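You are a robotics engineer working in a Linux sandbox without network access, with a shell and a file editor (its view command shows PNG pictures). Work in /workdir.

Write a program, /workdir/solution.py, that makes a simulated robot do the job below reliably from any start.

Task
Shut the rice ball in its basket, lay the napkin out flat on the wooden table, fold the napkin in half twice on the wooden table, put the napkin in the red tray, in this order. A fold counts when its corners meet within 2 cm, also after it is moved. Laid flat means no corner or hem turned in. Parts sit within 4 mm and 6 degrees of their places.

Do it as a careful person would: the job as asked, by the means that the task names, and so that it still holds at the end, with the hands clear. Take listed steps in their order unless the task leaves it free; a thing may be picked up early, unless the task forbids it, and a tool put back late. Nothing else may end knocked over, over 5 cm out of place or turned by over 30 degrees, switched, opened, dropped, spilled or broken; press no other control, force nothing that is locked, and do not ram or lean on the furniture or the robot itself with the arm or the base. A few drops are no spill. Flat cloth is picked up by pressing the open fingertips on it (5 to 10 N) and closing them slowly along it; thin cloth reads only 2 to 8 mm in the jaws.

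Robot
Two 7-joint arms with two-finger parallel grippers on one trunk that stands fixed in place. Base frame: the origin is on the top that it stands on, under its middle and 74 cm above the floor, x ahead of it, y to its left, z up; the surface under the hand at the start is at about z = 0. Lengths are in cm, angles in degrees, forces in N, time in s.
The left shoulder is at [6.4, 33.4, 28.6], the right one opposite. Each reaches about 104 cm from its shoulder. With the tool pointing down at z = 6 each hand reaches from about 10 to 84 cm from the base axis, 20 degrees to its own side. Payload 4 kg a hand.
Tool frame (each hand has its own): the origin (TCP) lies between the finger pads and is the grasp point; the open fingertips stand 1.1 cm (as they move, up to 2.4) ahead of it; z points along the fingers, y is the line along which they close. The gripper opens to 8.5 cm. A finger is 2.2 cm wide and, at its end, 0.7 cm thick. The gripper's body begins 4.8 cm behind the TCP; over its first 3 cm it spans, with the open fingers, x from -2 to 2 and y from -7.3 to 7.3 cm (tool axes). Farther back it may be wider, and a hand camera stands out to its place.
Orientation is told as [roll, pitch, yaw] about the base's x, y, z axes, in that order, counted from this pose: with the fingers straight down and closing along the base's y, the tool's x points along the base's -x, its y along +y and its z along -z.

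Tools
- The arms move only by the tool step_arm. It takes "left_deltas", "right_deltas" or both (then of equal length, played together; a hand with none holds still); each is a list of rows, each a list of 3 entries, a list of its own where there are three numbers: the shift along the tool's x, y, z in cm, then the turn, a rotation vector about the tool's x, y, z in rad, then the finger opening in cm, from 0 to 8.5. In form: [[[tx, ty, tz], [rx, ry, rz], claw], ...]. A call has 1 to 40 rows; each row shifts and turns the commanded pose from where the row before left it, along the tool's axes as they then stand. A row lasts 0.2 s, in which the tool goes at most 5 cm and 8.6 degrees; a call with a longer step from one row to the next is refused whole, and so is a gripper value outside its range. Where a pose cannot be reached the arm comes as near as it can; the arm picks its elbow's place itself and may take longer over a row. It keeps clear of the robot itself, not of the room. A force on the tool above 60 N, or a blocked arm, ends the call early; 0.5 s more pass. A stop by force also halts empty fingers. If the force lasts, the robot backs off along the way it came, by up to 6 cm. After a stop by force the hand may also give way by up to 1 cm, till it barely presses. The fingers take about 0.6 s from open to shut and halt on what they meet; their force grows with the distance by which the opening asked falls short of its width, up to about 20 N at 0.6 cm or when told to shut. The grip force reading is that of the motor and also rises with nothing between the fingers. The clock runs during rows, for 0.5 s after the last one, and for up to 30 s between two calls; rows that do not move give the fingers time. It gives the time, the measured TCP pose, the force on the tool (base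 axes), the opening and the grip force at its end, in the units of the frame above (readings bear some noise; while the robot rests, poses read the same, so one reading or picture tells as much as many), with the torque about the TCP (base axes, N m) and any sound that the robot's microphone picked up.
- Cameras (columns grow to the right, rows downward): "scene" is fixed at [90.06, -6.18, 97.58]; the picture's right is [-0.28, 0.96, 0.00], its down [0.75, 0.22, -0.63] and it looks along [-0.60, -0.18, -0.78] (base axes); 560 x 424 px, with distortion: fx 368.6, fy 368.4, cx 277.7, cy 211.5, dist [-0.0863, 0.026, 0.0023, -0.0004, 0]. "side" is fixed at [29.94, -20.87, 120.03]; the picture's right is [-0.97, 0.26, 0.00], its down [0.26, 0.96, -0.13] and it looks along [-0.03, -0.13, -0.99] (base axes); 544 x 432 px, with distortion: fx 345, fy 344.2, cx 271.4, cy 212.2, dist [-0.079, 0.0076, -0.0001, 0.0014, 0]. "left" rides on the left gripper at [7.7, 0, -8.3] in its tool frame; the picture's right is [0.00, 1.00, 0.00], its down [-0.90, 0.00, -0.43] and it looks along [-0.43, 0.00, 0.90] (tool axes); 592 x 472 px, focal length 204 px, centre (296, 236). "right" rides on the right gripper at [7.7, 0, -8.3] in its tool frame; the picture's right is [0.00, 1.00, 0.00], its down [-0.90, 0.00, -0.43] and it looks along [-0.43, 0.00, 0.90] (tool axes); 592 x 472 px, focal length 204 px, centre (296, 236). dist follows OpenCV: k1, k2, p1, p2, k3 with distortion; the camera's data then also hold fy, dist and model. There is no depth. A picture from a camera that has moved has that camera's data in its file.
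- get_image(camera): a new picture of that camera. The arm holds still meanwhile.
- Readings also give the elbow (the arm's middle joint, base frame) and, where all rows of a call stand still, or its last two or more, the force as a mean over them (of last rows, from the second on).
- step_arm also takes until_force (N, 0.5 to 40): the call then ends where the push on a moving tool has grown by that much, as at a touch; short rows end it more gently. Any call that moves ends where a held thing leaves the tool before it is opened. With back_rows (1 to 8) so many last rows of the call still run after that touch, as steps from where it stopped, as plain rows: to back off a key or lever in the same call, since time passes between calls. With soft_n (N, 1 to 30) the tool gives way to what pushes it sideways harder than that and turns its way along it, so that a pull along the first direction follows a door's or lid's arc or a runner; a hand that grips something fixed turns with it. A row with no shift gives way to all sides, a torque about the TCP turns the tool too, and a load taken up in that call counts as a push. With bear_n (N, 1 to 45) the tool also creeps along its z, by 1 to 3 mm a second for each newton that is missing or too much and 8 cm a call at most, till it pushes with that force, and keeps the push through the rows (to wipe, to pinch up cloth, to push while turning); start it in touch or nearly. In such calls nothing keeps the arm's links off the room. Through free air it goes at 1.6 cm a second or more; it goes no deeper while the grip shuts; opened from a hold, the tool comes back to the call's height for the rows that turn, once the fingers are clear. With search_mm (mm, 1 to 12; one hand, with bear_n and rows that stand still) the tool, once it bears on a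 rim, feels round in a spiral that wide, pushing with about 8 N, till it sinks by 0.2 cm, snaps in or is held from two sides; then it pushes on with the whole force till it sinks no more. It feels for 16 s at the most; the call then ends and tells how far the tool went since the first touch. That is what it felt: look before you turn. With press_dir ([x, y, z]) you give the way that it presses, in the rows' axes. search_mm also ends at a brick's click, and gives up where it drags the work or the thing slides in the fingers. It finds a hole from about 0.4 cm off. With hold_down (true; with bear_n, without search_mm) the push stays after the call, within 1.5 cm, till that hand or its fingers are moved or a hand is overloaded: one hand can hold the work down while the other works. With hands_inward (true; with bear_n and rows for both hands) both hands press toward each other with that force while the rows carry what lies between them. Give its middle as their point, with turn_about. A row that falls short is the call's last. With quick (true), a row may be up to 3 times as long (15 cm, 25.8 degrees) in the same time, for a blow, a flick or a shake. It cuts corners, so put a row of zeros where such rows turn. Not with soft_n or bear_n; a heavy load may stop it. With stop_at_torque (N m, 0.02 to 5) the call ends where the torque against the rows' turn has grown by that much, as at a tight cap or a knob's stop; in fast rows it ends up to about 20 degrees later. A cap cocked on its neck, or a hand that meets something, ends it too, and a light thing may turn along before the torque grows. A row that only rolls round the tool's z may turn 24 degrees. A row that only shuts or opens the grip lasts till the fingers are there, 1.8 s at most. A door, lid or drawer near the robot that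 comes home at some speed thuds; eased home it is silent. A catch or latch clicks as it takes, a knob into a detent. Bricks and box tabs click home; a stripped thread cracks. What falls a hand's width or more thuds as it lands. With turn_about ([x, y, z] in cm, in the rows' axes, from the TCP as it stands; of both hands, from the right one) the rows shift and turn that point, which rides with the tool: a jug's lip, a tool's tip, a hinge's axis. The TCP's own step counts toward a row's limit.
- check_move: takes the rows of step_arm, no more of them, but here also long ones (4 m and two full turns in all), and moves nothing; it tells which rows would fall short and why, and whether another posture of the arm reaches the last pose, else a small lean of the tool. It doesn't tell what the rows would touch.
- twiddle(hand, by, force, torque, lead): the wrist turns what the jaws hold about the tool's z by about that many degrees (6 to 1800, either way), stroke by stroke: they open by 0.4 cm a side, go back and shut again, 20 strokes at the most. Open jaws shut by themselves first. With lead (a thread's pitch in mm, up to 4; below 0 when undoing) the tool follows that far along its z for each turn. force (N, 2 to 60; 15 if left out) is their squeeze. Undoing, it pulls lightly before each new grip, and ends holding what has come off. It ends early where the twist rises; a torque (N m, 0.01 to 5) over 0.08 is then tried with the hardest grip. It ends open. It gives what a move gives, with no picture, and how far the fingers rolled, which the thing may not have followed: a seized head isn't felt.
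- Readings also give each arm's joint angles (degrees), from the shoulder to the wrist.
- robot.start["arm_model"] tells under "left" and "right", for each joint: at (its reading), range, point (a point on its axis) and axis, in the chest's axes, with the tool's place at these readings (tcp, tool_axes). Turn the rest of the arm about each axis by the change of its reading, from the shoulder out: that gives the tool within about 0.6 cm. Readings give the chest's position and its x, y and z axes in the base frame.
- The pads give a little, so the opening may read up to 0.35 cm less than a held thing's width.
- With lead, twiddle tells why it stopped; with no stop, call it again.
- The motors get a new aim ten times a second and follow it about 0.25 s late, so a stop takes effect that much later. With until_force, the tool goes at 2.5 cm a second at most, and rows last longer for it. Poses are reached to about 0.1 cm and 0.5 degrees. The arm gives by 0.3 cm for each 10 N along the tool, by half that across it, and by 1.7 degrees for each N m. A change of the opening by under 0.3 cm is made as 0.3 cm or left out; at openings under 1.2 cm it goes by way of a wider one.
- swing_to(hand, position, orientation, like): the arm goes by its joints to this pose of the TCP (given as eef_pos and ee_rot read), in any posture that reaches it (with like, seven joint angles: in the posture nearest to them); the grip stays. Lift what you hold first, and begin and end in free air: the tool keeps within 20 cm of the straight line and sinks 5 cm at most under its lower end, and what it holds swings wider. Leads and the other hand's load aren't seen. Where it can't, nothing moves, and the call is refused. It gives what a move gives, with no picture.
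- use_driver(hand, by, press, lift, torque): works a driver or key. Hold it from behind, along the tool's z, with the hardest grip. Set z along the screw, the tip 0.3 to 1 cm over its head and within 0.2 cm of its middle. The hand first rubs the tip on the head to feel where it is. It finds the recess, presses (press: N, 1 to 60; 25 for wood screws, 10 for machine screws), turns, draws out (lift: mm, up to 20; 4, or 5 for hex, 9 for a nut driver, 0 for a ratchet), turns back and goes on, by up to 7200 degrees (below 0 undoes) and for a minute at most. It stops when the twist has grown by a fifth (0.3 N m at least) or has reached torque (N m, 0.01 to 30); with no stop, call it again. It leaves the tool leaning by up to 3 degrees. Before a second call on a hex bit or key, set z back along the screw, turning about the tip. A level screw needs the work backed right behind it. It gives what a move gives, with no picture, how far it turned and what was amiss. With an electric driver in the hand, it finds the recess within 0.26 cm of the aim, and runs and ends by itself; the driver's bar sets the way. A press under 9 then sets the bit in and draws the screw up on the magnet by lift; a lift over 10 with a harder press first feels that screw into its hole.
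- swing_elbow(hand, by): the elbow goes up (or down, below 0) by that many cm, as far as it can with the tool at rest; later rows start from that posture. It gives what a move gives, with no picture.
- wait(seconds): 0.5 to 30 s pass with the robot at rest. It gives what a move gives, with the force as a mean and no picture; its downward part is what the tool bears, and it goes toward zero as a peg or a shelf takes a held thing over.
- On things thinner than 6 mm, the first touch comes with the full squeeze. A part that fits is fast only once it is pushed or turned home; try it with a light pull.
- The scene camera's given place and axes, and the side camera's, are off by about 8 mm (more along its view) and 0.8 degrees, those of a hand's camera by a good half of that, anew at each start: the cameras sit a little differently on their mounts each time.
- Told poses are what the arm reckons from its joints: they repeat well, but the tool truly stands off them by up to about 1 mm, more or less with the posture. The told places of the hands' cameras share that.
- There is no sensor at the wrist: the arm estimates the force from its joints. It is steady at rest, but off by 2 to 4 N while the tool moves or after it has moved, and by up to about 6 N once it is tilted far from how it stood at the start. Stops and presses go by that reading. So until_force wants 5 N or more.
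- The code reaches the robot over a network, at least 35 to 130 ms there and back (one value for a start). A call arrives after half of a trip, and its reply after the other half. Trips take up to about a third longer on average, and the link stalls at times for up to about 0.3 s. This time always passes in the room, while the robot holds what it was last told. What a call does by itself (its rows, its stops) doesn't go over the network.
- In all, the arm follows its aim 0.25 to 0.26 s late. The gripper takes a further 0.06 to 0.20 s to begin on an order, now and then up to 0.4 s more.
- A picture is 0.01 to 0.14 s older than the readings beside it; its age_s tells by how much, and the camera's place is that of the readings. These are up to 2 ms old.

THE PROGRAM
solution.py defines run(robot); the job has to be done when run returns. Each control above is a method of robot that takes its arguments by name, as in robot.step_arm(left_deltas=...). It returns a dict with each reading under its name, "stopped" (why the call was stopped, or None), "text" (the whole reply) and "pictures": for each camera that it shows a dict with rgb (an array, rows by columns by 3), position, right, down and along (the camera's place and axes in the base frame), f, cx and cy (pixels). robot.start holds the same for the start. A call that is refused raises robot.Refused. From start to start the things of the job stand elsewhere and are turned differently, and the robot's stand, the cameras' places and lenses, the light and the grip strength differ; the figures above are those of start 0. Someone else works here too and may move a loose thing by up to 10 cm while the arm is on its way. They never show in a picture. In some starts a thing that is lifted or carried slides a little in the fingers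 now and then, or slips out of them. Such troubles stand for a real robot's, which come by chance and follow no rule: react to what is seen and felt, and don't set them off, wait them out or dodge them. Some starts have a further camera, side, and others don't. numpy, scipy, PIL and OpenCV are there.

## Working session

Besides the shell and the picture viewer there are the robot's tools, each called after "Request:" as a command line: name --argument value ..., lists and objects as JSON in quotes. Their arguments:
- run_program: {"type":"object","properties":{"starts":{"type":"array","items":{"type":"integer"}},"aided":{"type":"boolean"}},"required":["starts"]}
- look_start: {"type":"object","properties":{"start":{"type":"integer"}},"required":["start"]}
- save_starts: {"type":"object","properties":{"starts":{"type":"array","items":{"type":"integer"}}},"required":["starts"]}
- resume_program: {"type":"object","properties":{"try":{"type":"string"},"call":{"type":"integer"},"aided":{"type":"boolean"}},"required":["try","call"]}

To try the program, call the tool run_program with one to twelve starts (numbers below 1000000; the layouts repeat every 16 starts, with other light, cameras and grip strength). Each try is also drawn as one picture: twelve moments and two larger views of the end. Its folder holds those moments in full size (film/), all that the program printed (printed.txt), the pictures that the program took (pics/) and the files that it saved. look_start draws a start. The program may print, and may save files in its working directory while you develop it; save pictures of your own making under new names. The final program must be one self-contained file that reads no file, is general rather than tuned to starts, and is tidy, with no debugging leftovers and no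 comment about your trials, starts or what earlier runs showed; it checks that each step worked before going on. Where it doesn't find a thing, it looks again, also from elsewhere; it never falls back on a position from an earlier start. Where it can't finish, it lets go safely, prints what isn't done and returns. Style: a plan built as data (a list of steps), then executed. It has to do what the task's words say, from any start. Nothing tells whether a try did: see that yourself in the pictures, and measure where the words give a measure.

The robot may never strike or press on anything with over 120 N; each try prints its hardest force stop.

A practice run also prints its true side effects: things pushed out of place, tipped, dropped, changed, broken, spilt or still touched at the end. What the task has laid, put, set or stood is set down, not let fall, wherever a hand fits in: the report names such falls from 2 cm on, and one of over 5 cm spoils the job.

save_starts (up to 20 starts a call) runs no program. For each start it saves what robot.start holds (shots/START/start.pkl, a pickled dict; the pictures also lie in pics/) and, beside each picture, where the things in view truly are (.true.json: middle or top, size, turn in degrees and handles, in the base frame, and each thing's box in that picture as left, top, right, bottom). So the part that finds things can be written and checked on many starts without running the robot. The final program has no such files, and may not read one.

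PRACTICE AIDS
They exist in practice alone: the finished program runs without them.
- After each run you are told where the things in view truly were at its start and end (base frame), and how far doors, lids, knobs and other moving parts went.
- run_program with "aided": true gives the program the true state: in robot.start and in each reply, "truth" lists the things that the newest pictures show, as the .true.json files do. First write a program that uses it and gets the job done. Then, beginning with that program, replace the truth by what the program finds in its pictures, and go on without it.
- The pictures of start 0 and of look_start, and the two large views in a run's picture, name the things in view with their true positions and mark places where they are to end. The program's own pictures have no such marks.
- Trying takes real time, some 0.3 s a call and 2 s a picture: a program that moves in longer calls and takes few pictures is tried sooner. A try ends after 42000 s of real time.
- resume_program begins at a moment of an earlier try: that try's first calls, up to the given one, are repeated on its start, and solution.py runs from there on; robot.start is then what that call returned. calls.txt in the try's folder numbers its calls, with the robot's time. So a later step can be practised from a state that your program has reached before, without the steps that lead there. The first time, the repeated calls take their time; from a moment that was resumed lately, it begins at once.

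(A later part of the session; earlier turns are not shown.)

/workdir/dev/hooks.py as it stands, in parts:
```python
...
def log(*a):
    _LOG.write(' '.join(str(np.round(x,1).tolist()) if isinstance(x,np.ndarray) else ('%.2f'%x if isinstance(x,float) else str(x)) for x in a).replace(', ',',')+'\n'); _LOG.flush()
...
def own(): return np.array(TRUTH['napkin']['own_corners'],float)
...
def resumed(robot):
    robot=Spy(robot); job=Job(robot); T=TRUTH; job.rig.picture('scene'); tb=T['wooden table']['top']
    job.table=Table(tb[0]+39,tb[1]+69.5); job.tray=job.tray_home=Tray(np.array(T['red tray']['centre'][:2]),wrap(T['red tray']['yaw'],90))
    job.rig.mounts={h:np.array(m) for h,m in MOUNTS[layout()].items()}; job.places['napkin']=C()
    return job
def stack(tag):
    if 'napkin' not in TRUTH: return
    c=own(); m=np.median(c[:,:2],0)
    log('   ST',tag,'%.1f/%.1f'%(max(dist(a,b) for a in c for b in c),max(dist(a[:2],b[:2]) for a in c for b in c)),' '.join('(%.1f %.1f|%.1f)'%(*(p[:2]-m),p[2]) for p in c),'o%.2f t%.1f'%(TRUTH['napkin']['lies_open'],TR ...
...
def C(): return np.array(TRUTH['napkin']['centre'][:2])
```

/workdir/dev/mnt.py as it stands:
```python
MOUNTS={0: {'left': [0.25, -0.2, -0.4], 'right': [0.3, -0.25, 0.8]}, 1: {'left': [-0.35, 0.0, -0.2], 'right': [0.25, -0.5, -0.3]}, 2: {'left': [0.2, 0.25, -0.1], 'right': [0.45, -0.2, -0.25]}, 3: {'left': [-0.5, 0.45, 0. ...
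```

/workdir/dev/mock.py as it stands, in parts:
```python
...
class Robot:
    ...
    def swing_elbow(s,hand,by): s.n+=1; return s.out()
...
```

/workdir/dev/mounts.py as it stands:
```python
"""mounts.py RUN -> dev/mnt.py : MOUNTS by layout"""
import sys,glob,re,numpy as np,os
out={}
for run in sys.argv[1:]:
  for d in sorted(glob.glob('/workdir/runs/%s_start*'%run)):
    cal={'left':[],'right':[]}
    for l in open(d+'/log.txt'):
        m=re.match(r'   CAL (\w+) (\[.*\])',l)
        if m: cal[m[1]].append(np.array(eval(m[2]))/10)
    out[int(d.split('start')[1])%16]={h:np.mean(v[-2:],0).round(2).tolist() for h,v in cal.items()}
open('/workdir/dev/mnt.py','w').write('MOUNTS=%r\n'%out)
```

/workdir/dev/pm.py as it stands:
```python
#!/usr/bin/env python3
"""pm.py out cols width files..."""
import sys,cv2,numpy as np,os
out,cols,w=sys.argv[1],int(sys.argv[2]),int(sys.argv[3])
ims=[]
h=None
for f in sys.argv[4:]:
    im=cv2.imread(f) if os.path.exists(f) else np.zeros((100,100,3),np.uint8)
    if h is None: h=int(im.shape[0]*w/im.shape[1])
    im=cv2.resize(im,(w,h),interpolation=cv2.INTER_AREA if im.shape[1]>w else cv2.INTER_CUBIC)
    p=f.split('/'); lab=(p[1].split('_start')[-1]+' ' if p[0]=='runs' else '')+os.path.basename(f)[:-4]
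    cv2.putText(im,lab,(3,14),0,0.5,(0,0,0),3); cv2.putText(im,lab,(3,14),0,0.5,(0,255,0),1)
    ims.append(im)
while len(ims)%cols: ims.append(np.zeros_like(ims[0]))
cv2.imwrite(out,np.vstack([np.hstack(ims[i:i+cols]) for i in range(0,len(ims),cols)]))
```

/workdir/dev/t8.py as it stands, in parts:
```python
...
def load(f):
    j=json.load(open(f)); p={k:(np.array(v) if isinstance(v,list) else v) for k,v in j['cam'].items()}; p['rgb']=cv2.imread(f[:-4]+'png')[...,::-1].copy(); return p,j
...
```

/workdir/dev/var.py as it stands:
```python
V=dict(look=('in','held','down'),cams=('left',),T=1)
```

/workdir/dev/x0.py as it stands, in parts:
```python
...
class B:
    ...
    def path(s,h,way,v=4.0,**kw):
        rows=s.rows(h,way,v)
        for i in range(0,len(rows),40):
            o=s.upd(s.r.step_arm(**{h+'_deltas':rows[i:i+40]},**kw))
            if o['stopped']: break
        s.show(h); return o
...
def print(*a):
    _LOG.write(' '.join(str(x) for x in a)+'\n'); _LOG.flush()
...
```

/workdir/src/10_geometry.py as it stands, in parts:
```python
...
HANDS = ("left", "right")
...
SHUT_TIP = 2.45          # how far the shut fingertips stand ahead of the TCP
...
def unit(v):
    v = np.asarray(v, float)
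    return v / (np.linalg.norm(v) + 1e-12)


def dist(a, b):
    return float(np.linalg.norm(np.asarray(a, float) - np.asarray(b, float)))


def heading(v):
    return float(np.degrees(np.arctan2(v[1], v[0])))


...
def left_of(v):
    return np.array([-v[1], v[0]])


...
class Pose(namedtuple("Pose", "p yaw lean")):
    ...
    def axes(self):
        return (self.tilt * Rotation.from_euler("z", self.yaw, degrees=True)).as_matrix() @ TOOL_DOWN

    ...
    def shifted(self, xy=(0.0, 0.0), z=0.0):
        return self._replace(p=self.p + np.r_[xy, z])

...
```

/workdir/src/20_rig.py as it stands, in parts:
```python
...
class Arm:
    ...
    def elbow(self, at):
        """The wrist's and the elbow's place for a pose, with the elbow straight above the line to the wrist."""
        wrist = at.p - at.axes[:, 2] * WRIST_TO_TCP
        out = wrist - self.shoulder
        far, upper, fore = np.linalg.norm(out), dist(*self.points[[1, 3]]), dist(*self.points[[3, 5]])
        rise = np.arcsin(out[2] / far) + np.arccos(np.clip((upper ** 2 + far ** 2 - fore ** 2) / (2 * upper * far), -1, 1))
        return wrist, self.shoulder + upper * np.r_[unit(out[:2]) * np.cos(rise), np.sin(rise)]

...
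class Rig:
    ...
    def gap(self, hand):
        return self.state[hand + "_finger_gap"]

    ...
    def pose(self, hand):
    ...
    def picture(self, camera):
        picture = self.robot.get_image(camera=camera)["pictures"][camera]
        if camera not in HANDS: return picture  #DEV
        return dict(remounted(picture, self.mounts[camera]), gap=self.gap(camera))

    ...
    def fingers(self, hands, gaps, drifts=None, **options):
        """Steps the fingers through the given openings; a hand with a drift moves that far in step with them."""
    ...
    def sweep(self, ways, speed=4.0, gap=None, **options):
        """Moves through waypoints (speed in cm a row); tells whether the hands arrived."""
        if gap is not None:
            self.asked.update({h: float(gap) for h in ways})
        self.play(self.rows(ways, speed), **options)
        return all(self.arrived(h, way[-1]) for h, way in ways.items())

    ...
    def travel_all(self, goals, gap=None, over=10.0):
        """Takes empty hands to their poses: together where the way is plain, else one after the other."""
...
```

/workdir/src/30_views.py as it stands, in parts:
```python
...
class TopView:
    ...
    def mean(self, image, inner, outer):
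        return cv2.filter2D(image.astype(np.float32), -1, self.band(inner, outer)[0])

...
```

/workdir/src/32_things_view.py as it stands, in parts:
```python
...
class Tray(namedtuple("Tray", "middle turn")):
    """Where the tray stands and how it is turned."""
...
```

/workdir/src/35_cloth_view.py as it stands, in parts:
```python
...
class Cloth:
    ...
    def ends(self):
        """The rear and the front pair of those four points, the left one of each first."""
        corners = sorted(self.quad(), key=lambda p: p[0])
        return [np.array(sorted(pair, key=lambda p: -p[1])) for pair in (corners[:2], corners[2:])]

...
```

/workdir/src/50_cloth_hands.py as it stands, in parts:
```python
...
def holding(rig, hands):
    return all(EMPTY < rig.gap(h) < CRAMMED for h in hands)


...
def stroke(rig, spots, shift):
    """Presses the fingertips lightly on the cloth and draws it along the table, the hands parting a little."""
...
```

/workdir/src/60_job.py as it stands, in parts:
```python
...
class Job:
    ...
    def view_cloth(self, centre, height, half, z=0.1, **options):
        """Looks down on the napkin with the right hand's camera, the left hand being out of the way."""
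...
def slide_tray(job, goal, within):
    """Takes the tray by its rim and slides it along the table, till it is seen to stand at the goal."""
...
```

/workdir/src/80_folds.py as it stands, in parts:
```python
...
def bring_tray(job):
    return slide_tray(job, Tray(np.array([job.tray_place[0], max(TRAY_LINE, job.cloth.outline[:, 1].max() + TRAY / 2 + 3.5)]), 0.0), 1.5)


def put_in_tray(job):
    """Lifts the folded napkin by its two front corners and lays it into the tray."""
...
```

```bash
cd /workdir && cat src/30_views.py src/35_cloth_view.py src/36_weave_view.py; for f in dev/*.sh; do echo "## $f"; cat $f; done
```

```text
# ---------------------------------------------------------------- pictures

def camera_axes(picture):
    return np.array([picture["right"], picture["down"], picture["along"]], float)


def project(picture, points):
    """Pixels of points in the base frame."""
    q = (np.asarray(points, float) - picture["position"]) @ camera_axes(picture).T
    depth = np.maximum(q[..., 2], 1e-3)
    x, y = q[..., 0] / depth, q[..., 1] / depth
    if "dist" in picture:
        k1, k2, p1, p2, k3 = picture["dist"]
        r2 = np.minimum(x * x + y * y, 2.0)
        k = 1 + r2 * (k1 + r2 * (k2 + r2 * k3))
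        x, y = (x * k + 2 * p1 * x * y + p2 * (r2 + 2 * x * x),
                y * k + p1 * (r2 + 2 * y * y) + 2 * p2 * x * y)
    return np.stack([picture["f"] * x + picture["cx"],
                     picture.get("fy", picture["f"]) * y + picture["cy"]], -1)


def remounted(picture, shift):
    """The picture with its camera shifted in the camera's own axes."""
    return dict(picture, position=picture["position"] + shift @ camera_axes(picture))


def mount_error(picture, at, gap):
    """How far a hand camera truly stands off its told place, in its own axes.

    It is read from the dark shapes of the wide open fingertips in front of bare wood.
    """
    left, top = int(picture["cx"]) - 120, int(picture["cy"]) + 10
    light = cv2.resize(picture["rgb"][top:top + 70, left:left + 240].mean(-1), None, fx=4, fy=4,
                       interpolation=cv2.INTER_CUBIC)
    parts = cv2.connectedComponents((light < 0.7 * np.median(light[:, 320:640])).astype(np.uint8))[1]
    columns, rows = [], []
    for foot, inner in ((parts[-1, :300], np.max), (parts[-1, -300:], np.min)):
        if not foot.any():
            return None
        down, across = np.nonzero(parts == np.bincount(foot[foot > 0]).argmax())
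        columns.append((inner(across) / 4 + left - picture["cx"]) / picture["f"])
        rows.append((down.min() / 4 + top - picture["cy"]) / picture["f"])
    if not 0.55 < columns[1] - columns[0] < 0.85 or abs(rows[1] - rows[0]) > 0.015:
        return None
    far, near = (at.p + FINGERTIP_EDGES @ at.axes.T - picture["position"]) @ camera_axes(picture).T
    ahead = far[2] - gap / (columns[1] - columns[0])
    return np.array([far[0] - np.mean(columns) * (far[2] - ahead), near[1] - np.mean(rows) * (near[2] - ahead), ahead])


def behind_gripper(picture, pixels):
    """Whether the hand's own fingers or body cover these pixels of its camera."""
    out = abs(pixels[..., 0] - picture["cx"]) / picture["f"] - picture["gap"] / 24.6
    down = (pixels[..., 1] - picture["cy"]) / picture["f"] - 0.05 - 0.007 * picture["gap"]
    return (down > 0.35) | ((down > 0.0) & (out > -0.05 - 0.2 * down) & (out < 0.18 + 1.5 * down))


def sample(image, pixels):
    pixels = np.asarray(pixels, np.float32)
    flat = pixels.reshape(-1, pixels.shape[-2], 2) if pixels.ndim > 2 else pixels.reshape(1, -1, 2)
    values = cv2.remap(image, flat[..., 0], flat[..., 1], cv2.INTER_LINEAR, borderMode=cv2.BORDER_REPLICATE)
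    return values.reshape(pixels.shape[:-1] + image.shape[2:])


class TopView:
    """A picture redrawn as seen from straight above, for what lies at one height."""

    def __init__(self, picture, centre, half, z=0.1, step=0.1):
        self.picture, self.step = picture, step
        self.origin = np.asarray(centre, float)[:2] - half
        rows, columns = np.mgrid[0:int(2 * half / step), 0:int(2 * half / step)]
        self.grid = self.origin + np.stack([rows, columns], -1) * step
        pixels = project(picture, np.dstack([self.grid, np.full(rows.shape, z)])).astype(np.float32)
        height, width = picture["rgb"].shape[:2]
        self.seen = ((pixels > 0) & (pixels < [width - 1, height - 1])).all(-1) & ~behind_gripper(picture, pixels)
        self.rgb = cv2.remap(picture["rgb"], pixels[..., 0], pixels[..., 1], cv2.INTER_CUBIC,
                             borderMode=cv2.BORDER_REPLICATE)
        smooth = cv2.GaussianBlur(self.rgb.astype(np.float32), (0, 0), 1.0) + 6.0
        self.light = smooth.mean(-1)
        self.warmth = np.log(smooth[..., 0] / smooth[..., 2])
        self.redness = np.log(smooth[..., 0] / smooth[..., 1])

    def place(self, pixels):
        return self.origin + np.asarray(pixels, float)[..., ::-1] * self.step

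    def pixels(self, places):
        return ((np.asarray(places, float)[..., :2] - self.origin) / self.step)[..., ::-1]

    def at(self, image, places):
        return sample(image.astype(np.float32), self.pixels(places))

    def morph(self, mask, operation, radius):
        disc = cv2.getStructuringElement(cv2.MORPH_ELLIPSE, (2 * max(1, round(radius / self.step)) + 1,) * 2)
        return cv2.morphologyEx(mask.astype(np.uint8), operation, disc) > 0

    def distance_from(self, mask):
        return cv2.distanceTransform((~mask).astype(np.uint8), cv2.DIST_L2, 5) * self.step

    def band(self, inner, outer):
        """A kernel that averages over a ring, and the angle of each of its cells."""
        reach = int(outer / self.step) + 1
        x, y = np.mgrid[-reach:reach + 1, -reach:reach + 1] * self.step
        weight = np.clip(np.minimum(np.hypot(x, y) - inner, outer - np.hypot(x, y)) / self.step + 0.5, 0, 1)
        return weight / weight.sum(), np.arctan2(y, x)

    def mean(self, image, inner, outer):
        return cv2.filter2D(image.astype(np.float32), -1, self.band(inner, outer)[0])

    def roundness(self, inner, outer):
        """From -1 to 1, how well the edges in a ring around each place run along that ring."""
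        slopes = np.array([np.gradient(layer, self.step) for layer in (np.log(self.light), self.warmth)])
        xx, yy, xy = ((slopes[:, i] * slopes[:, k]).sum(0) for i, k in ((0, 0), (1, 1), (0, 1)))
        weight, angle = self.band(inner, outer)
        power = (xx + yy + 0.05) / np.maximum(self.seen, 1e-6)
        return (cv2.filter2D((xx - yy) / power, -1, weight * np.cos(2 * angle))
                + cv2.filter2D(2 * xy / power, -1, weight * np.sin(2 * angle)))

    def peak(self, score, least):
        """The middle of the highest hill of the score, if it is that high."""
        if score.max() < least:
            return None
        top = self.grid.reshape(-1, 2)[score.argmax()]
        weight = np.maximum(score - 0.8 * score.max(), 0) * (np.linalg.norm(self.grid - top, axis=-1) < 0.8)
        return (self.grid * weight[..., None]).sum((0, 1)) / weight.sum()

    def outline(self, mask):
        """The border of the mask's largest part, anticlockwise, a point every millimetre."""
        contours = cv2.findContours(mask.astype(np.uint8), cv2.RETR_EXTERNAL, cv2.CHAIN_APPROX_NONE)[0]
        points = self.place(max(contours, key=cv2.contourArea)[:, 0])
        if cross(points, np.roll(points, -1, 0)).sum() < 0:
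            points = points[::-1]
        points = gaussian_filter1d(points, 1.5, axis=0, mode="wrap")
        points = np.vstack([points, points[:1]])
        run = np.r_[0.0, np.cumsum(np.linalg.norm(np.diff(points, axis=0), axis=1))]
        marks = np.arange(0.0, run[-1], 0.1)
        return np.c_[np.interp(marks, run, points[:, 0]), np.interp(marks, run, points[:, 1])]


def filled_part(mask, weights):
    """The connected part of the mask that holds most of the weights, holes filled."""
    count, labels = cv2.connectedComponents(mask.astype(np.uint8))
    part = np.zeros(mask.shape, np.uint8)
    if count > 1:
        best = 1 + np.argmax(np.bincount(labels.ravel(), weights.ravel(), count)[1:])
        contours = cv2.findContours((labels == best).astype(np.uint8), cv2.RETR_EXTERNAL, cv2.CHAIN_APPROX_NONE)[0]
        cv2.drawContours(part, contours, -1, 1, -1)
    return part > 0


def fit_line(points):
    """A point on the line through the points, and its direction from first to last."""
    middle = points.mean(0)
    way = np.linalg.svd(points - middle, full_matrices=False)[2][0]
    return middle, way if way @ (points[-1] - points[0]) > 0 else -way


# ---------------------------------------------------------------- seeing the napkin

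NAPKIN = 35.0            # side of the napkin
CHECK = NAPKIN / 20      # side of one of its checks

# u and v run along the two edges; match tells how well the checks fit a true corner that lies
# flat, and blue which of the two edges has a blue stripe along it.
Corner = namedtuple("Corner", "tip u v match blue")


class Cloth:
    """The napkin as one top view shows it."""

    def __init__(self, view, mask):
        self.view, self.mask = view, mask
        self.outline = view.outline(mask)
        self.area = mask.sum() * view.step ** 2
        self.middle = view.grid[mask].mean(0)
        self.depth = view.distance_from(~mask)
        self.corners = sorted(self.find_corners(), key=lambda c: -c.match)

    @classmethod
    def find(cls, view, allowed, least):
        """The blue checks and the pale ones among them, told from the wood by their colour."""
        usable = view.seen & allowed
        lit = usable & (view.light > 45)
        if lit.sum() < 500:
            return None
        wood = np.percentile(view.warmth[lit], 85)
        blue = view.morph(usable & (view.warmth < wood - 0.95) & (view.rgb[..., 2] > 45), cv2.MORPH_OPEN, 0.2)
        if blue.sum() * view.step ** 2 < least / 5:
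            return None
        away = view.distance_from(blue)
        core = view.morph(blue, cv2.MORPH_CLOSE, 2.0)
        white = np.percentile(view.warmth[core], 85)
        around = (lit & (away > 3.5) & (away < 8.0) & (abs(view.warmth - wood) < 0.3)).astype(np.float32)
        window = (int(20 / view.step),) * 2
        local = (cv2.blur(view.warmth * around, window) + 1e-3 * wood) / (cv2.blur(around, window) + 1e-3)
        bright = view.light > 0.3 * np.percentile(view.light[core], 85)
        pale = usable & (view.warmth < (white + local) / 2) & (away < 3.2) & (bright | core)
        mask = filled_part(view.morph(pale, cv2.MORPH_OPEN, 0.2), blue)
        return cls(view, mask) if mask.sum() * view.step ** 2 > least else None

    def inside(self, places):
        """How far inside the outline the places lie."""
        return self.view.at(self.depth, places)

    def weave(self, tip, u, v, size=5.2):
        """How well the checks fit those of a corner at tip, and which edges are blue."""
        a, b = np.meshgrid(*[np.arange(0.3, size, 0.2)] * 2, indexing="ij")
        seen = -self.view.at(self.view.warmth, tip + a[..., None] * u + b[..., None] * v)
        seen = unit(seen - seen.mean())
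        fits = []
        for blue in ((0, 0), (0, 1), (1, 0), (1, 1)):
            p, q = (b // CHECK + blue[0]) % 2, (a // CHECK + blue[1]) % 2
            model = 0.25 * (p + q) + 0.5 * p * q
            fits.append((float((unit(model - model.mean()) * seen).sum()), blue))
        return max(fits)

    def find_corners(self):
        line, count = self.outline, len(self.outline)
        ahead, behind = np.roll(line, -25, 0) - line, line - np.roll(line, 25, 0)
        turn = np.degrees(np.arctan2(cross(behind, ahead), (behind * ahead).sum(1)))
        for i in np.flatnonzero((turn > 45) & (turn == maximum_filter1d(turn, 31, mode="wrap"))):
            a, u = fit_line(line[(i + np.arange(6, 50)) % count])
            b, v = fit_line(line[(i - np.arange(6, 50)) % count])
            angle = np.degrees(np.arctan2(cross(u, v), u @ v))
            if 25 < angle < 140:
                tip = a + u * cross(b - a, v) / cross(u, v)
                tip = tip if dist(tip, line[i]) < 1.0 else line[i]
                match, blue = self.weave(tip, u, v)
                yield Corner(tip, u, v, match - max(0.0, abs(angle - 90) - 28) / 100, blue)

    def quad(self):
        """The four points of the outline that span the most, anticlockwise."""
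        points = self.outline[::2]
        hull = points[np.sort(cv2.convexHull(points.astype(np.float32), returnPoints=False)[:, 0])]
        across = hull[None] - hull[:, None]
        sides = cross(across[:, :, None], across[:, None, :])
        i, k = np.unravel_index(np.argmax(sides.max(2) - sides.min(2)), sides.shape[:2])
        return hull[[i, sides[i, k].argmin(), k, sides[i, k].argmax()]]

    def ends(self):
        """The rear and the front pair of those four points, the left one of each first."""
        corners = sorted(self.quad(), key=lambda p: p[0])
        return [np.array(sorted(pair, key=lambda p: -p[1])) for pair in (corners[:2], corners[2:])]

    def corner_at(self, point, within=1.5):
        near = [c for c in self.corners if dist(c.tip, point) < within]
        return near[0] if near else None


class Weave:
    """The lattice of blue checks on the napkin's top layer; it maps the table to the cloth and back.

    Cloth coordinates are in cm, the first running roughly along x and the second along y.
    """

    def __init__(self, cloth):
        self.cloth = cloth
        view = cloth.view
        blue = (view.warmth < np.mean(np.percentile(view.warmth[cloth.mask], [10, 50]))) & cloth.mask
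        _, _, stats, middles = cv2.connectedComponentsWithStats(view.morph(blue, cv2.MORPH_OPEN, 0.3).astype(np.uint8))
        size = stats[:, cv2.CC_STAT_AREA] * (view.step / CHECK) ** 2
        self.places, self.marks = self.chain(view.place(middles[(size > 0.4) & (size < 1.5)]))

    @staticmethod
    def chain(spots):
        """Numbers the spots from the middle outward, each by its step from a neighbour."""
        steps = (spots[:, None] - spots[None]).reshape(-1, 2) @ [1.0, 1.0j]
        steps = steps[abs(abs(steps) - 2 * CHECK) < 0.5]
        if len(steps) < 8:
            return np.zeros((0, 2)), np.zeros((0, 2))
        first = toward(np.degrees(np.angle((steps ** 4).sum())) / 4)
        frame = 2 * CHECK * np.array([first, left_of(first)])
        found = {(0, 0): int(np.linalg.norm(spots - spots.mean(0), axis=1).argmin())}
        queue = [(0, 0)]
        for i, k in queue:
            for step in ((1, 0), (0, 1), (-1, 0), (0, -1)):
                cell = (i + step[0], k + step[1])
                off = np.linalg.norm(spots - spots[found[i, k]] - step @ frame, axis=1)
                if cell not in found and off.min() < 0.9 and off.argmin() not in found.values():
                    found[cell] = int(off.argmin())
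                    queue.append(cell)
        return spots[list(found.values())], 2 * CHECK * np.array(list(found), float)

    @staticmethod
    def carry(points, source, target):
        """Maps points by the affine map that fits the pairs nearest to each."""
        offset = source[None] - np.atleast_2d(points)[:, None]
        far = (offset ** 2).sum(-1)
        weight = np.exp((far.min(1, keepdims=True) - far) / 18.0) + 1e-4
        design = np.concatenate([np.ones(far.shape + (1,)), offset], -1)
        weighted = (design * weight[..., None]).transpose(0, 2, 1)
        fit = np.linalg.solve(weighted @ design + 1e-6 * np.eye(3), weighted @ target)
        return fit[:, 0].reshape(np.shape(points))

    def on_table(self, marks):
        return self.carry(marks, self.marks, self.places)

    def on_cloth(self, places):
        return self.carry(places, self.places, self.marks)

    def spread_out(self):
        """Whether all of the napkin shows: every blue check, and every corner and hem around them."""
        if len(self.marks) < 90 or not np.allclose(np.ptp(self.marks, axis=0), NAPKIN - 2 * CHECK):
            return False
        low = self.marks.min(0) - CHECK / 2
        seen = np.percentile(self.on_cloth(self.cloth.outline[::3]), [10, 90], axis=0).mean(0)
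        middle = low + NAPKIN / 2 - CHECK * (seen < low + (NAPKIN - CHECK) / 2)
        reach = NAPKIN / 2 - 0.6
        hem = np.c_[np.linspace(-reach, reach, 21), np.full(21, reach)]
        border = np.vstack([hem, -hem, hem[:, ::-1], -hem[:, ::-1]])
        return bool(self.cloth.inside(self.on_table(middle + border)).min() > 0.0)

    def middle_line(self, inset):
        """The ends of the line between two rows of checks that halves the napkin, the rear one first."""
        outline = self.on_cloth(self.cloth.outline[::3])
        across = (np.round(np.percentile(outline[:, 1], [8, 92]).mean() / CHECK - 0.5) + 0.5) * CHECK
        along = outline[abs(outline[:, 1] - across) < 2.5, 0]
        return self.on_table(np.array([[along.min() + inset, across], [along.max() - inset, across]]))


def crease_offset(picture, at, nearest):
    """The step from the jaws' middle to the border between two rows of checks.

    The checks are read on both sides of the jaws, from nearest outward, so that it
    works over the flat cloth and on a ridge that has been pinched up alike.
    """
    view = TopView(picture, at.tips, 7.0, step=0.05)
    across = unit(at.axes[:2, 1])
    strip = at.tips[:2] - np.outer(np.arange(0.0, 1.2, 0.1), toward(at.yaw))
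    waves = 1.0
    for side in (1, -1):
        steps = side * (nearest + np.arange(0.025, 2 * CHECK, 0.05))
        shade = view.at(view.warmth, strip[:, None] + np.outer(steps, across)).mean(0)
        waves = waves * (shade @ np.exp(1j * np.pi * steps / CHECK))
    return across * np.angle(-waves) * CHECK / (2 * np.pi)
## dev/build.sh
#!/bin/bash
# build.sh [experiment files]: src parts + dev hooks + experiment
cd /workdir; cat src/*.py dev/hooks.py dev/draw.py dev/mnt.py "$@" > solution.py; python3 -m py_compile solution.py && python3 -m pyflakes solution.py 2>/dev/null | head
## dev/bv.sh
#!/bin/bash
# bv.sh experiment "dict args"
cd /workdir; echo "V=dict($2)" > dev/var.py; dev/build.sh dev/var.py $1
## dev/bx.sh
#!/bin/bash
# bx.sh "files" "vars"
cd /workdir; cat $1 > /tmp/x.py; dev/bv.sh /tmp/x.py "$2"
## dev/fl.sh
#!/bin/bash
# fl.sh run starts... : condensed flatten log
cd /workdir; r=$1; shift
for s in "$@"; do echo "== $s"; awk '/STEP make_room/{f=1} f' runs/${r}_start$s/log.txt | grep -E "^   (Q|A|D|PINCH|CORNER|TIGHT|FLAT|NAP v|HEMS)|^STEP" | sed -E 's/^ +//; s/NAP (v[0-9]+) .*\]\] ([0-9.]+) top.*/\1:\2/; s/stopped in row.*\[/stop [/; s/ bias.*//; s/ off.*//; s/HEMS (\[[^]]*\]).*/HEMS \1/; s/CORNER (.)[a-z]* \[[^]]*\]/C\1/; s/ most [0-9.]*//; s/np.float64//g; s/^(STEP.*)/\1@/' | tr '\n' '|' | tr '@' '\n'; done
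## dev/last.sh
#!/bin/bash
# last.sh n regex : matching lines of the last n tries
cd /workdir; for d in $(ls -d runs/* | tail -$1); do echo -n "${d#runs/}: "; grep -E "$2" $d/log.txt | sed -E 's/^ +//; s/array//g' | cut -c1-${3:-110} | tr '\n' '|'; echo; done
## dev/lg.sh
#!/bin/bash
sed 's/ J \[[^]]*\] stop: None \[\]//; s/ J \[[^]]*\]//; s/; the commanded pose.*//; s/ F \[[^]]*\]//' $1/log.txt | cut -c1-${2:-170}
## dev/shots.sh
#!/bin/bash
# shots.sh out cols width : the pictures that follow SHOT lines in the last try
cd /workdir; d=$(ls -d runs/* | tail -1); python3 dev/pm.py $1 $2 $3 $(grep -A1 SHOT $d/log.txt | grep -E '^#[0-9]+ pic' | tr -d '#' | while read n x c; do printf "$d/p%03d_$c.png " $n; done)
## dev/st.sh
#!/bin/bash
cd /workdir; for d in $(ls -d runs/* | tail -${1:-1}); do echo "== ${d#runs/}"; grep -hE "^   (ST|MARK|PINCH|MISS|ERR)|!!|REFUSED" $d/log.txt | grep -v "mean force" | sed -E 's/^ +//; s/^ST //; s/ bias.*//; s/^(#[0-9]+).*!!/\1/' | cut -c1-130; grep -A30 Traceback $d/printed.txt | tail -4; done
## dev/sum.sh
#!/bin/bash
# sum.sh run pattern
for d in $(ls -d /workdir/runs/$1_start* | sort -V); do echo -n "${d##*start}: "; grep -E "$2" $d/log.txt | sed -E 's/^ +//; s/array//g' | cut -c1-${3:-70} | tr '\n' '|'; echo; done
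```

```bash
cd /workdir && grep -n "def find_table" -A32 src/32_things_view.py; grep -h "TABLE" runs/058_start*/log.txt | tr '\n' ' '; echo; grep -E "^   (ST|MARK|PINCH)|^#" runs/060_start140/log.txt | tail -42 | cut -c1-230; python3 - <<'E'
import pickle
s=pickle.load(open('/workdir/shots/0/start.pkl','rb'))
print(s['arm_model']['left']['range'])
E
```

```text
46:def find_table(picture):
47-    """The table's edges, seen from above its front left part."""
48-    view = TopView(picture, picture["position"], 50.0, 0.0, 0.25)
49-    ahead, across = np.moveaxis(view.grid - picture["position"][:2], -1, 0)
50-    under = (abs(ahead + 3.0) < 12.0) & (abs(across) < 30.0) & (view.redness < 0.5)
51-    warmth, light = np.percentile(view.warmth[under], 60), np.median(view.light[under])
52-    wood = view.seen & (view.warmth > warmth - 0.2) & (view.light > 0.55 * light)
53-    top = filled_part(view.morph(view.morph(wood, cv2.MORPH_OPEN, 0.5), cv2.MORPH_CLOSE, 1.0), under)
54-    fronts = np.where(top, view.grid[..., 0], -1e3).max(0)[abs(across[0] + 4.0) < 20.0]
55-    ends = np.where(top, view.grid[..., 1], -1e3).max(1)[abs(ahead[:, 0] + 2.0) < 9.0]
56-    edges = np.array([np.median(fronts), np.median(ends)])
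57-    steady = min(np.mean(abs(fronts - edges[0]) < 1.0), np.mean(abs(ends - edges[1]) < 1.0)) > 0.5
58-    return Table(*(edges - 0.6)) if steady and abs(edges - picture["position"][:2]).max() < 42.0 else None
59-
60-
61-def find_tray(picture, table, centre, half):
62-    view = TopView(picture, centre, half, TRAY_RIM, 0.15)
63-    red = view.seen & table.holds(view.grid, 6.0) & (view.redness > table.wood(picture)[1] + 0.4)
64-    red = filled_part(view.morph(red, cv2.MORPH_CLOSE, 0.6), red)
65-    if red.sum() < 100:
66-        return None
67-    middle, sides, turn = cv2.minAreaRect(view.outline(red).astype(np.float32))
68-    return Tray(np.array(middle), wrap(turn, 90.0)) if np.abs(np.subtract(sides, TRAY)).max() < 2.0 else None
69-
70-
71-def find_ball(picture, table, centre, half, foot=BOARD / 2):
72-    """A round, pale, bright patch with nothing blue in it."""
73-    view = TopView(picture, centre, half, foot + BALL_MIDDLE + 0.6)
74-    warmth, _, light = table.wood(picture)
75-    pale = (abs(view.warmth - warmth + 0.38) < 0.24) & (view.light > 0.6 * light)
76-    fits = table.holds(view.grid, 2.0) & (view.mean(pale, -1.0, BALL_RADIUS - 0.6) > 0.8)
77-    return view.peak(view.roundness(BALL_RADIUS - 0.25, BALL_RADIUS + 0.25) * fits, 0.33)
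78-
   TABLE [0.3,0.2]    TABLE [0.5,0.5]    TABLE [0.2,-0.3]    TABLE [0.9,0.4]    TABLE [0.0,0.0]    TABLE [0.0,0.0]    TABLE [0.6,-0.1]    TABLE [0.5,0.7]    TABLE [0.4,-0.0]    TABLE [0.4,0.2]    TABLE [0.3,0.5]    TABLE [0.6,0.2]    TABLE [0.9,0.3] 
#8 t=284.0 step_ L [32.2,-11.9,8.4] [0,0,0] g2.00/0 F[0,-1,1] el[25,11,59] j7=108 R [52.2,-11.9,8.4] [0,0,-180] g2.04/0 F[0,0,0] el[34,-27,60] j7=-38 
   ST slid 35.6/35.6 (-16.6 -0.5|1.1) (18.1 0.3|-1.4) (16.5 0.1|-1.9) (-17.5 -0.1|0.1) o0.49 t1.1
#9 t=287.1 step_ L [37.1,27.1,23.9] [0,0,30] g2.00/0 F[0,-1,1] el[10,33,70] j7=139 R [33.4,-4.2,31.3] [0,3,180] g2.04/0 F[0,-1,0] el[15,-29,70] j7=-55 
#10 pic right
   MARK ends [[24.4,4.1],[24.4,-13.4]] [[60.0,4.7],[59.4,-12.8]] [[24.6,3.4,1.1],[59.3,4.2,-1.4],[57.7,4.1,-1.9],[23.7,3.8,0.1]]
#11 t=291.9 swing R [58.3,-18.6,10.6] [50,0,1] g2.04/0 F[0,-2,-1] el[38,-39,54] j7=-134 
#12 t=292.7 step_ R [58.1,-18.5,10.6] [50,0,1] g5.04/0 F[0,-4,-1] el[39,-39,54] j7=-133 
#13 t=307.2 swing L [58.6,10.5,10.6] [-50,0,1] g2.00/0 F[1,-2,-1] el[39,34,55] j7=-135 
#14 t=308.5 step_ L [58.6,10.4,10.6] [-50,0,1] g5.01/0 F[1,-2,-1] el[39,34,55] j7=-135 
   MARK there True
#15 pic left
#16 pic scene
#17 t=315.3 step_ L [58.7,4.5,1.4] [-50,0,1] g5.01/0 F[-1,-2,-1] el[43,32,49] j7=-129 R [58.1,-12.6,1.3] [50,0,1] g5.04/0 F[1,-3,0] el[43,-37,48] j7=-126 
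   MARK in True None
   ST in 35.5/35.5 (-16.6 -0.5|1.1) (18.0 0.3|-1.4) (16.5 0.1|-1.9) (-17.5 -0.1|0.1) o0.50 t1.1
#18 pic left
#19 pic scene
#20 t=327.1 step_ L [58.7,4.4,1.4] [-50,0,1] g0.20/27 F[-1,-5,1] el[43,31,49] j7=-129 R [58.1,-12.6,1.4] [50,0,1] g0.29/7 F[3,-2,3] el[43,-37,48] j7=-126 
   PINCH [0.2,0.29]
   ST held 34.0/34.0 (-16.2 0.1|1.1) (16.8 -0.1|0.0) (16.1 -0.5|-0.4) (-17.2 0.6|0.1) o0.49 t1.7
#21 pic left
#22 pic scene
#23 t=330.6 step_ L [42.0,4.2,11.1] [4,-58,-94] g0.20/27 F[1,-6,-1] el[36,42,56] j7=-13 R [41.7,-12.9,11.3] [-2,-58,94] g0.23/7 F[1,3,-1] el[33,-49,56] j7=-24 
   MARK top True
   ST top 20.2/17.8 (-8.4 0.1|1.1) (8.4 -0.1|9.7) (8.5 -0.4|8.8) (-9.3 0.6|0.1) o0.32 t11.5
#24 pic left
#25 pic scene
#26 t=334.1 step_ L [26.3,3.6,3.0] [41,-11,177] g0.20/27 F[0,-9,0] el[37,30,56] j7=87 R [26.3,-13.0,2.9] [-41,-12,-174] g0.23/7 F[1,5,1] el[37,-50,51] j7=42 
   MARK down True
   ST down 3.1/3.0 (-0.6 0.4|0.9) (0.7 -0.3|1.4) (1.2 -0.8|0.8) (-1.4 0.7|0.1) o0.25 t2.4
#27 pic left
#28 pic scene
#29 t=337.2 step_ L [26.3,3.8,3.5] [40,-11,177] g2.00/0 F[-2,-3,-2] el[37,30,57] j7=85 R [26.4,-13.2,3.4] [-40,-13,-174] g2.00/0 F[0,-2,0] el[36,-50,53] j7=41 
#30 t=340.2 step_ L [26.3,8.8,13.5] [40,-11,177] g2.00/0 F[0,-2,-2] el[24,34,67] j7=47 R [26.5,-18.1,13.4] [-40,-13,-174] g2.00/0 F[0,-2,0] el[23,-46,65] j7=33 
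   ST free 2.9/2.2 (-0.1 0.1|0.5) (0.1 -0.9|1.1) (1.6 -0.1|1.9) (-0.6 0.2|0.1) o0.26 t2.1
#31 pic left
#32 pic scene
#33 t=342.5 step_ L [37.0,27.0,24.1] [0,0,-179] g2.00/0 F[0,-1,-1] el[10,32,70] j7=-11 
#34 t=348.0 swing R [25.5,-4.8,21.3] [0,3,-180] g2.00/0 F[0,-1,-1] el[11,-27,70] j7=-60 
#35 t=348.7 step_ R [25.4,-4.8,21.3] [0,3,180] g2.00/0 F[0,-1,0] el[11,-27,70] j7=-60 
#36 pic right
   MARK twice 36
[[-175.0, 175.0], [-126.0, 126.0], [-175.0, 175.0], [2.0, 145.0], [-175.0, 175.0], [-117.0, 117.0], [-175.0, 175.0]]
```

```bash
cd /workdir && for d in runs/058_start* runs/044_start*; do echo -n "${d#runs/}: "; python3 - $d <<'E'
import sys,re,json
import numpy as np
L=open(sys.argv[1]+'/log.txt').read().split('\n')
out=[];held=[];last=None
for l in L:
    m=re.match(r'   NAP (\S+) (\[\[.*\]\]) ([\d.]+)',l)
    if m:
        c=np.array(json.loads(m.group(2))); last=(c,float(m.group(3)))
        if m.group(1)=='hung':
            out.append('H'+''.join(str(i) for i in range(4) if c[i,2]>25))
        if m.group(1)=='stroked' : out.append('%s%.2f'%(str(c[:,2].round(1).tolist()).replace(' ',''),last[1]))
    if l.startswith('STEP lay_out True'): break
print(' '.join(out))
E
done
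```

```text
058_start128: H1 H01 H03 [0.6,0.1,0.1,0.2]0.98
058_start129: H1 H12 H23 [0.1,0.1,1.9,1.0]0.93 H01 [0.9,0.3,1.8,1.0]0.98 [0.3,0.2,1.9,1.0]1.00 H23 [0.2,0.1,1.6,0.9]0.99
058_start130: H1 H01 [1.0,0.1,0.1,0.1]0.95 [1.0,0.1,0.1,0.1]0.96
058_start131: H1 H12 [0.9,0.1,0.1,0.1]0.95 [0.8,0.1,0.1,0.1]0.96 H12 [0.8,0.1,0.1,0.1]0.97 [0.9,0.1,0.1,0.1]0.97
058_start132: H1 H12 H23 [0.1,0.1,0.9,0.2]0.96 [0.1,0.1,0.9,0.2]0.96 H23 [0.1,0.1,0.7,0.1]0.97 [0.1,0.1,0.9,0.1]0.96 H23 [0.1,0.1,0.8,0.9]0.96 [0.1,0.1,1.0,0.9]0.96 H23 [0.1,0.2,0.8,1.3]0.97 [0.1,0.1,1.0,1.2]0.96
058_start133: H1 H12 [1.0,0.1,0.3,0.1]0.89 H12 [0.9,1.1,0.3,0.1]0.98
058_start134: H1 H01 H03 [0.7,1.5,0.2,0.1]0.99
058_start135: H03 H01 H23 [0.1,0.1,0.2,0.1]0.94 [0.2,0.1,0.2,0.1]0.98 H23 [0.1,0.1,0.4,0.1]0.96 [0.1,0.1,0.4,0.1]0.98
058_start140: H1 H12 [1.1,0.1,1.3,0.4]0.98
058_start141: H1 H01 H03 [0.1,0.1,0.1,0.1]0.98 [0.1,0.1,0.1,0.1]0.99 H02 H023 H01
058_start142: H01 H12 H23 H01 H03 [2.0,1.2,0.3,0.8]0.96 [2.1,1.2,0.2,0.8]0.97
058_start143: H0 H01 H12 H01 H12 [0.1,0.1,1.5,0.1]0.92 H23 [0.1,0.1,1.6,0.1]0.97 [0.1,0.1,1.6,0.1]0.98 H03 [0.1,0.1,1.5,0.1]0.98 [0.1,0.1,1.5,0.1]0.98
044_start112: H1 H12 H13 H01 H1 H12 H23 [0.1,0.3,0.6,0.1]0.93 [0.1,0.2,0.1,0.1]0.96 [0.1,0.1,0.1,0.1]0.98 H03 [0.1,0.1,0.1,0.1]0.99 [0.1,0.1,0.1,0.1]0.99
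044_start113: H1 H12 [0.1,1.7,1.9,0.7]0.96 [0.1,1.7,1.8,0.7]0.96 H03 [0.1,1.7,1.6,1.4]0.98 [0.1,1.7,1.6,1.3]0.98 H03 [0.2,1.7,1.5,1.5]0.96 [0.1,1.7,1.5,1.6]0.99 H12 [0.1,1.1,1.3,1.5]0.99 [0.1,1.0,1.3,1.4]1.00 H03 [0.1,0.7,1.2,1.2]0.98 [0.1,0.7,1.2,1.3]0.99 H23 [0.1,0.7,1.3,1.8]0.98 [0.1,0.7,1.5,1.9]1.00
044_start114: H1 H01 [0.7,0.1,0.1,0.1]0.95
044_start115: H1 H12 [0.3,0.1,0.1,0.1]0.96 H03 [0.1,0.1,0.1,0.1]0.98 [0.1,0.1,0.1,0.1]0.97
044_start116: H1 H12 [0.8,0.6,1.4,0.1]0.94 [0.8,0.5,0.9,0.1]0.96 H12 [0.8,0.4,0.9,0.1]0.96 [0.8,0.3,0.9,0.1]0.96 H12 [1.1,0.2,0.7,0.2]0.96 [1.1,0.1,0.7,0.1]0.98 H12 [0.8,0.5,0.8,0.9]0.96 [0.9,0.1,0.7,0.1]0.97 H12 [0.9,0.4,0.8,0.9]0.96 [0.9,0.1,0.6,0.8]0.97 H12 [0.9,0.1,0.9,1.0]0.97 [0.9,0.1,0.7,0.9]0.99
044_start117: H2 H01 [1.2,0.1,1.1,0.1]0.99 [1.3,0.1,1.1,0.1]0.98
044_start118: H1 H12 [0.1,0.1,0.2,0.4]0.97 [0.1,0.1,0.1,0.4]0.98
044_start119: H H03 H0 H01 [0.6,0.1,0.1,0.9]0.94 H23 [0.5,0.9,1.7,1.2]0.92 H23 [0.1,0.9,1.6,1.4]0.93 [0.1,1.0,1.6,1.4]0.94 H23 H01 [0.3,1.2,1.4,1.3]0.93
044_start120: H1 H01 [0.2,1.3,0.1,0.1]0.96 [0.2,1.3,0.1,0.1]0.99
044_start121: H1 H01 H23 H01 H23 H01 H12
044_start122: H0 H01 H12 [0.1,0.1,0.2,0.1]0.98 [0.1,0.1,0.2,0.1]0.97
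044_start123: H1 H12 H03 [1.1,0.1,0.1,0.1]0.98
```

```bash
cd /workdir && cat > dev/face.py <<'E'
SIDE={'left':1,'right':-1}
def flank_pose(rig, hand, xy, height, way, roll, slant):
    """Fingers slanting in from the hand's side of a strip that runs along way, rolled by that much about themselves."""
    inward = -SIDE[hand] * left_of(way)
    for back in range(0, 31, 2):
        at = pose(xy, height, heading(way) - SIDE[hand] * roll, inward * slant - way * back)
        at = at._replace(p=at.p - at.axes[:, 2] * SHUT_TIP)
        if dist(rig.arms[hand].elbow(at)[0], rig.arms[hand].shoulder) > 27.0:
            break
    return at
def rel(rig,tag):
    c=own(); out=[]
    for h in HANDS:
        at=rig.pose(h)
        for i in range(4):
            if dist(c[i],at.tips)<7: out.append('%s c%d %s'%(h[0],i,np.round((c[i]-at.tips)@at.axes,1).tolist()))
    log('   MARK rel',tag,*out)
def fold_over(job, rear, front):
    rig=job.rig; way=unit(front.mean(0)-rear.mean(0)); E,D,L,g=V.get('E',1.5),V.get('D',2.6),V.get('L',60.),V.get('g',5.5)
    inward={h:-SIDE[h]*left_of(way) for h in HANDS}
    take={h:c-way*E+inward[h]*D for h,c in zip(HANDS,front)}; give={h:c+way*(E+V.get('short',-.5))+inward[h]*D for h,c in zip(HANDS,rear)}
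    z=V.get('z',-.6)
    at=lambda h,out,z: flank_pose(rig,h,take[h]-inward[h]*out,z,way,0.,L)
    ok=rig.travel_all({h:at(h,4.5,9.) for h in HANDS},gap=g)
    log('   MARK there',ok); look('hover')
    ok=rig.sweep({h:[at(h,4.5,z),at(h,0.,z)] for h in HANDS},2.,until_force=10.)
    log('   MARK in',ok,rig.state['stopped']); stack('in'); rel(rig,'in'); look('in')
    rig.fingers(HANDS,[*np.arange(g-1,.9,-1.),0.,0.],{h:np.r_[way*V.get('fx',.4),V.get('zc',-.4)-z] for h in HANDS})
    for h in HANDS: take[h]=take[h]-inward[h]*V.get('sp',.3); give[h]=give[h]-inward[h]*V.get('sp',.3)
    log('   PINCH',[rig.gap(h) for h in HANDS]); stack('held'); rel(rig,'held'); look('held')
    if not holding(rig,HANDS): return
    H=V.get('H',10.5)
    M=V.get('M',66.); path=((.02,2.8,15,L),(.15,.7*H,45,(L+M)/2),(.33,.95*H,72,M),(.5,H,92,M),(.67,.92*H,115,M),(.85,.62*H,145,M-8),(.97,2.6,170,47),(1.,V.get('zend',1.1),180,44))
    for part,tag in ((path[:2],'a'),(path[2:4],'top'),(path[4:6],'b'),(path[6:],'down')):
        ok=rig.sweep({h:[flank_pose(rig,h,take[h]+(give[h]-take[h])*s,z,way,r,l) for s,z,r,l in part] for h in HANDS},2.)
        log('   MARK',tag,ok,[round(rig.state[h+'_elbow'][1]) for h in HANDS]); tag in 'down' and (stack(tag),rel(rig,tag)); look(tag)
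        if rig.state['left_elbow'][1]>V.get('el',34.) and tag!='down': rig.state=rig.robot.swing_elbow(hand='left',by=20.); log('   MARK el',rig.state['left_elbow'],rig.pose('left').tips)
    rig.asked.update({h:2. for h in HANDS}); rig.sweep({h:[rig.pose(h).shifted(z=.5)] for h in HANDS},.3); stack('open')
    rig.sweep({h:[rig.pose(h).shifted(-inward[h]*3.8),rig.pose(h).shifted(-inward[h]*5,3.),rig.pose(h).shifted(-inward[h]*5,10.)] for h in HANDS},1.5)
    stack('free'); look('free')
def look(tag):
    if tag in V.get('look',()): log('   SHOT',tag); [JOB[0].rig.picture(c) for c in V.get('cams',('left','scene'))]
JOB=[None]
def slide(job):
    rig=job.rig; rear,front=job.cloth.ends(); way=unit(front.mean(0)-rear.mean(0)); length=np.linalg.norm(front-rear,axis=1)
    shift=job.table.front+V.get('over',4.1)-front[:,0].mean(); side=left_of(way)*V.get('sy',1.2)
    spots={'left':rear[1]+way*V.get('sx',8.)+side,'right':front[1]-way*(shift+1.5)+side}
    stroke(rig,spots,np.array([shift,0.])); stack('slid')
    cloth=job.view_cloth(rear.mean(0)+way*(shift+16),40.,22.,.2); rear,fr=cloth.ends(); way=unit(fr.mean(0)-rear.mean(0))
    front=rear+np.outer(length*0+35.1,way); log('   MARK ends',rear,front,own())
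    return rear,front
E
cat > dev/e33.py <<'E'
def run(robot):
    job=JOB[0]=resumed(robot); rig=job.rig; F=job.table.front
    slide_tray(job,Tray(job.tray_place-(6,0),0.),1.5)
    job.view_cloth(C(),46.,24.,.2); stack('strip')
    fold_over(job,*slide(job))
    log('   VIEW'); job.view_cloth(C(),30.,16.,.3); log('   MARK twice',rig.robot.n)
    if V.get('T') and job.cloth.area<400: bring_tray(job); put_in_tray(job)
E
dev/bx.sh "dev/face.py dev/e33.py" "look=('in','held','top','down','free'),cams=('left',),T=1"; python3 dev/mounts.py 058
```

```text
(no output)
```

Request:
resume_program --try "058_start140" --call 146 --aided true

```text
start 140: the program ran to its end; ended at 337 s after 32 calls; force stops 0; side effects: rice tray was pushed out of place; picture: runs/063_start140/film.png
truly, at the start (base frame, cm): rice basket middle [50.1, -47.3, 4.0], turned -20.0 degrees; sticky rice ball middle [38.7, -60.2, 2.9], turned 66.0 degrees; woven lid middle [41.2, -76.9, 3.6], turned 2.0 degrees; napkin middle [16.5, -79.9, 1.7], its own corners [[21.2, -77.9, 0.1], [23.5, -87.3, 1.8], [14.1, -89.0, 0.1], [4.7, -68.6, 0.4]], 31% lying open; wooden table top [16.5, -22.5, 0.0], turned -90.0 degrees; rice tray top [38.4, 3.4, 0.4], turned 89.0 degrees; red tray middle [38.4, 3.4, 1.0], turned 89.0 degrees; rice board middle [46.2, -66.9, 0.5], turned 96.0 degrees
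truly, at the end (base frame, cm): rice basket middle [50.5, -47.9, 4.0], turned -18.0 degrees; sticky rice ball middle [51.1, -48.3, 5.6], turned 71.0 degrees; woven lid middle [50.4, -48.0, 7.6], turned 3.0 degrees; napkin middle [41.4, -4.5, 0.0], its own corners [[24.3, 3.3, 1.1], [59.2, 4.2, -0.9], [57.7, 4.0, -1.6], [23.4, 3.7, 0.1]], 50% lying open; wooden table top [16.5, -22.5, 0.0], turned -90.0 degrees; rice tray top [33.0, 27.5, 0.4], turned 90.0 degrees; red tray middle [33.0, 27.5, 1.0], turned 90.0 degrees
```

```bash
cd /workdir; dev/st.sh; dev/shots.sh v/a.png 4 400
```

```text
== 063_start140
strip 36.1/36.1 (-17.3 -0.4|1.1) (17.9 0.0|0.5) (17.3 -0.1|0.1) (-18.2 0.0|0.1) o0.50 t1.1
slid 35.8/35.8 (-16.7 -0.6|1.1) (18.2 0.4|-0.9) (16.7 0.1|-1.6) (-17.6 -0.1|0.1) o0.50 t1.1
MARK ends [[23.9,3.9],[24.1,-13.4]] [[59.0,4.6],[59.2,-12.8]] [[24.3,3.3,1.1],[59.2,4.2,-0.9],[57.7,4.0,-1.6],[23.4,3.7,0.1]]
MARK there True
#27 stopped in row 6 (left hand): the force on the tool changed by as much as was asked; the commanded pose now lies on the row's 
MARK in False stopped in row 6 (left hand): the force on the tool changed by as much as was asked; the commanded pose now lies on 
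in 35.8/35.8 (-16.7 -0.6|1.1) (18.2 0.4|-0.9) (16.7 0.1|-1.6) (-17.6 -0.1|0.1) o0.50 t1.1
MARK rel in l c1 [-1.7,1.7,3.7] l c2 [-0.2,2.2,4.2]
PINCH [0.0,0.0]
held 35.8/35.8 (-16.7 -0.6|1.1) (18.2 0.4|-0.9) (16.7 0.1|-1.6) (-17.6 -0.1|0.1) o0.50 t1.1
MARK rel held l c1 [-1.3,1.9,3.7] l c2 [0.2,2.4,4.2]
MARK twice 32
```

```bash
cd /workdir && grep -E "^#(2[3-9])" runs/063_start140/log.txt | cut -c1-520; grep -iE "leant|touch|force" runs/063_start140/printed.txt | head
```

```text
#23 t=317.5 swing R [57.8,-16.9,10.1] [60,0,1] g2.04/0 F[0,-3,0] el[40,-41,51] j7=-126 
#24 t=318.9 step_ R [57.8,-16.7,10.3] [60,0,1] g5.53/0 F[1,-3,0] el[40,-40,52] j7=-126 
#25 t=325.4 swing L [57.5,8.6,10.2] [-60,0,1] g2.00/0 F[0,-1,-1] el[40,35,52] j7=-125 
#26 t=326.6 step_ L [57.4,8.5,10.2] [-60,0,1] g5.49/0 F[0,-1,-1] el[41,35,52] j7=-125 
#27 t=330.4 step_ L [57.5,8.6,3.7] [-60,0,1] g5.53/0 F[0,-1,1] el[44,36,48] j7=-119 R [57.8,-16.8,3.2] [60,0,1] g5.53/0 F[1,-3,0] el[43,-41,46] j7=-121 !! stopped in row 6 (left hand): the force on the tool changed by as much as was asked; the commanded pose now lies on the row's line,as far along as the tool got
#28 pic left
#29 t=333.1 step_ L [57.9,8.6,3.8] [-60,0,1] g0.00/24 F[0,-1,-2] el[44,36,48] j7=-120 R [58.2,-16.8,3.4] [60,0,1] g0.00/22 F[1,-3,-1] el[43,-41,46] j7=-121 
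```

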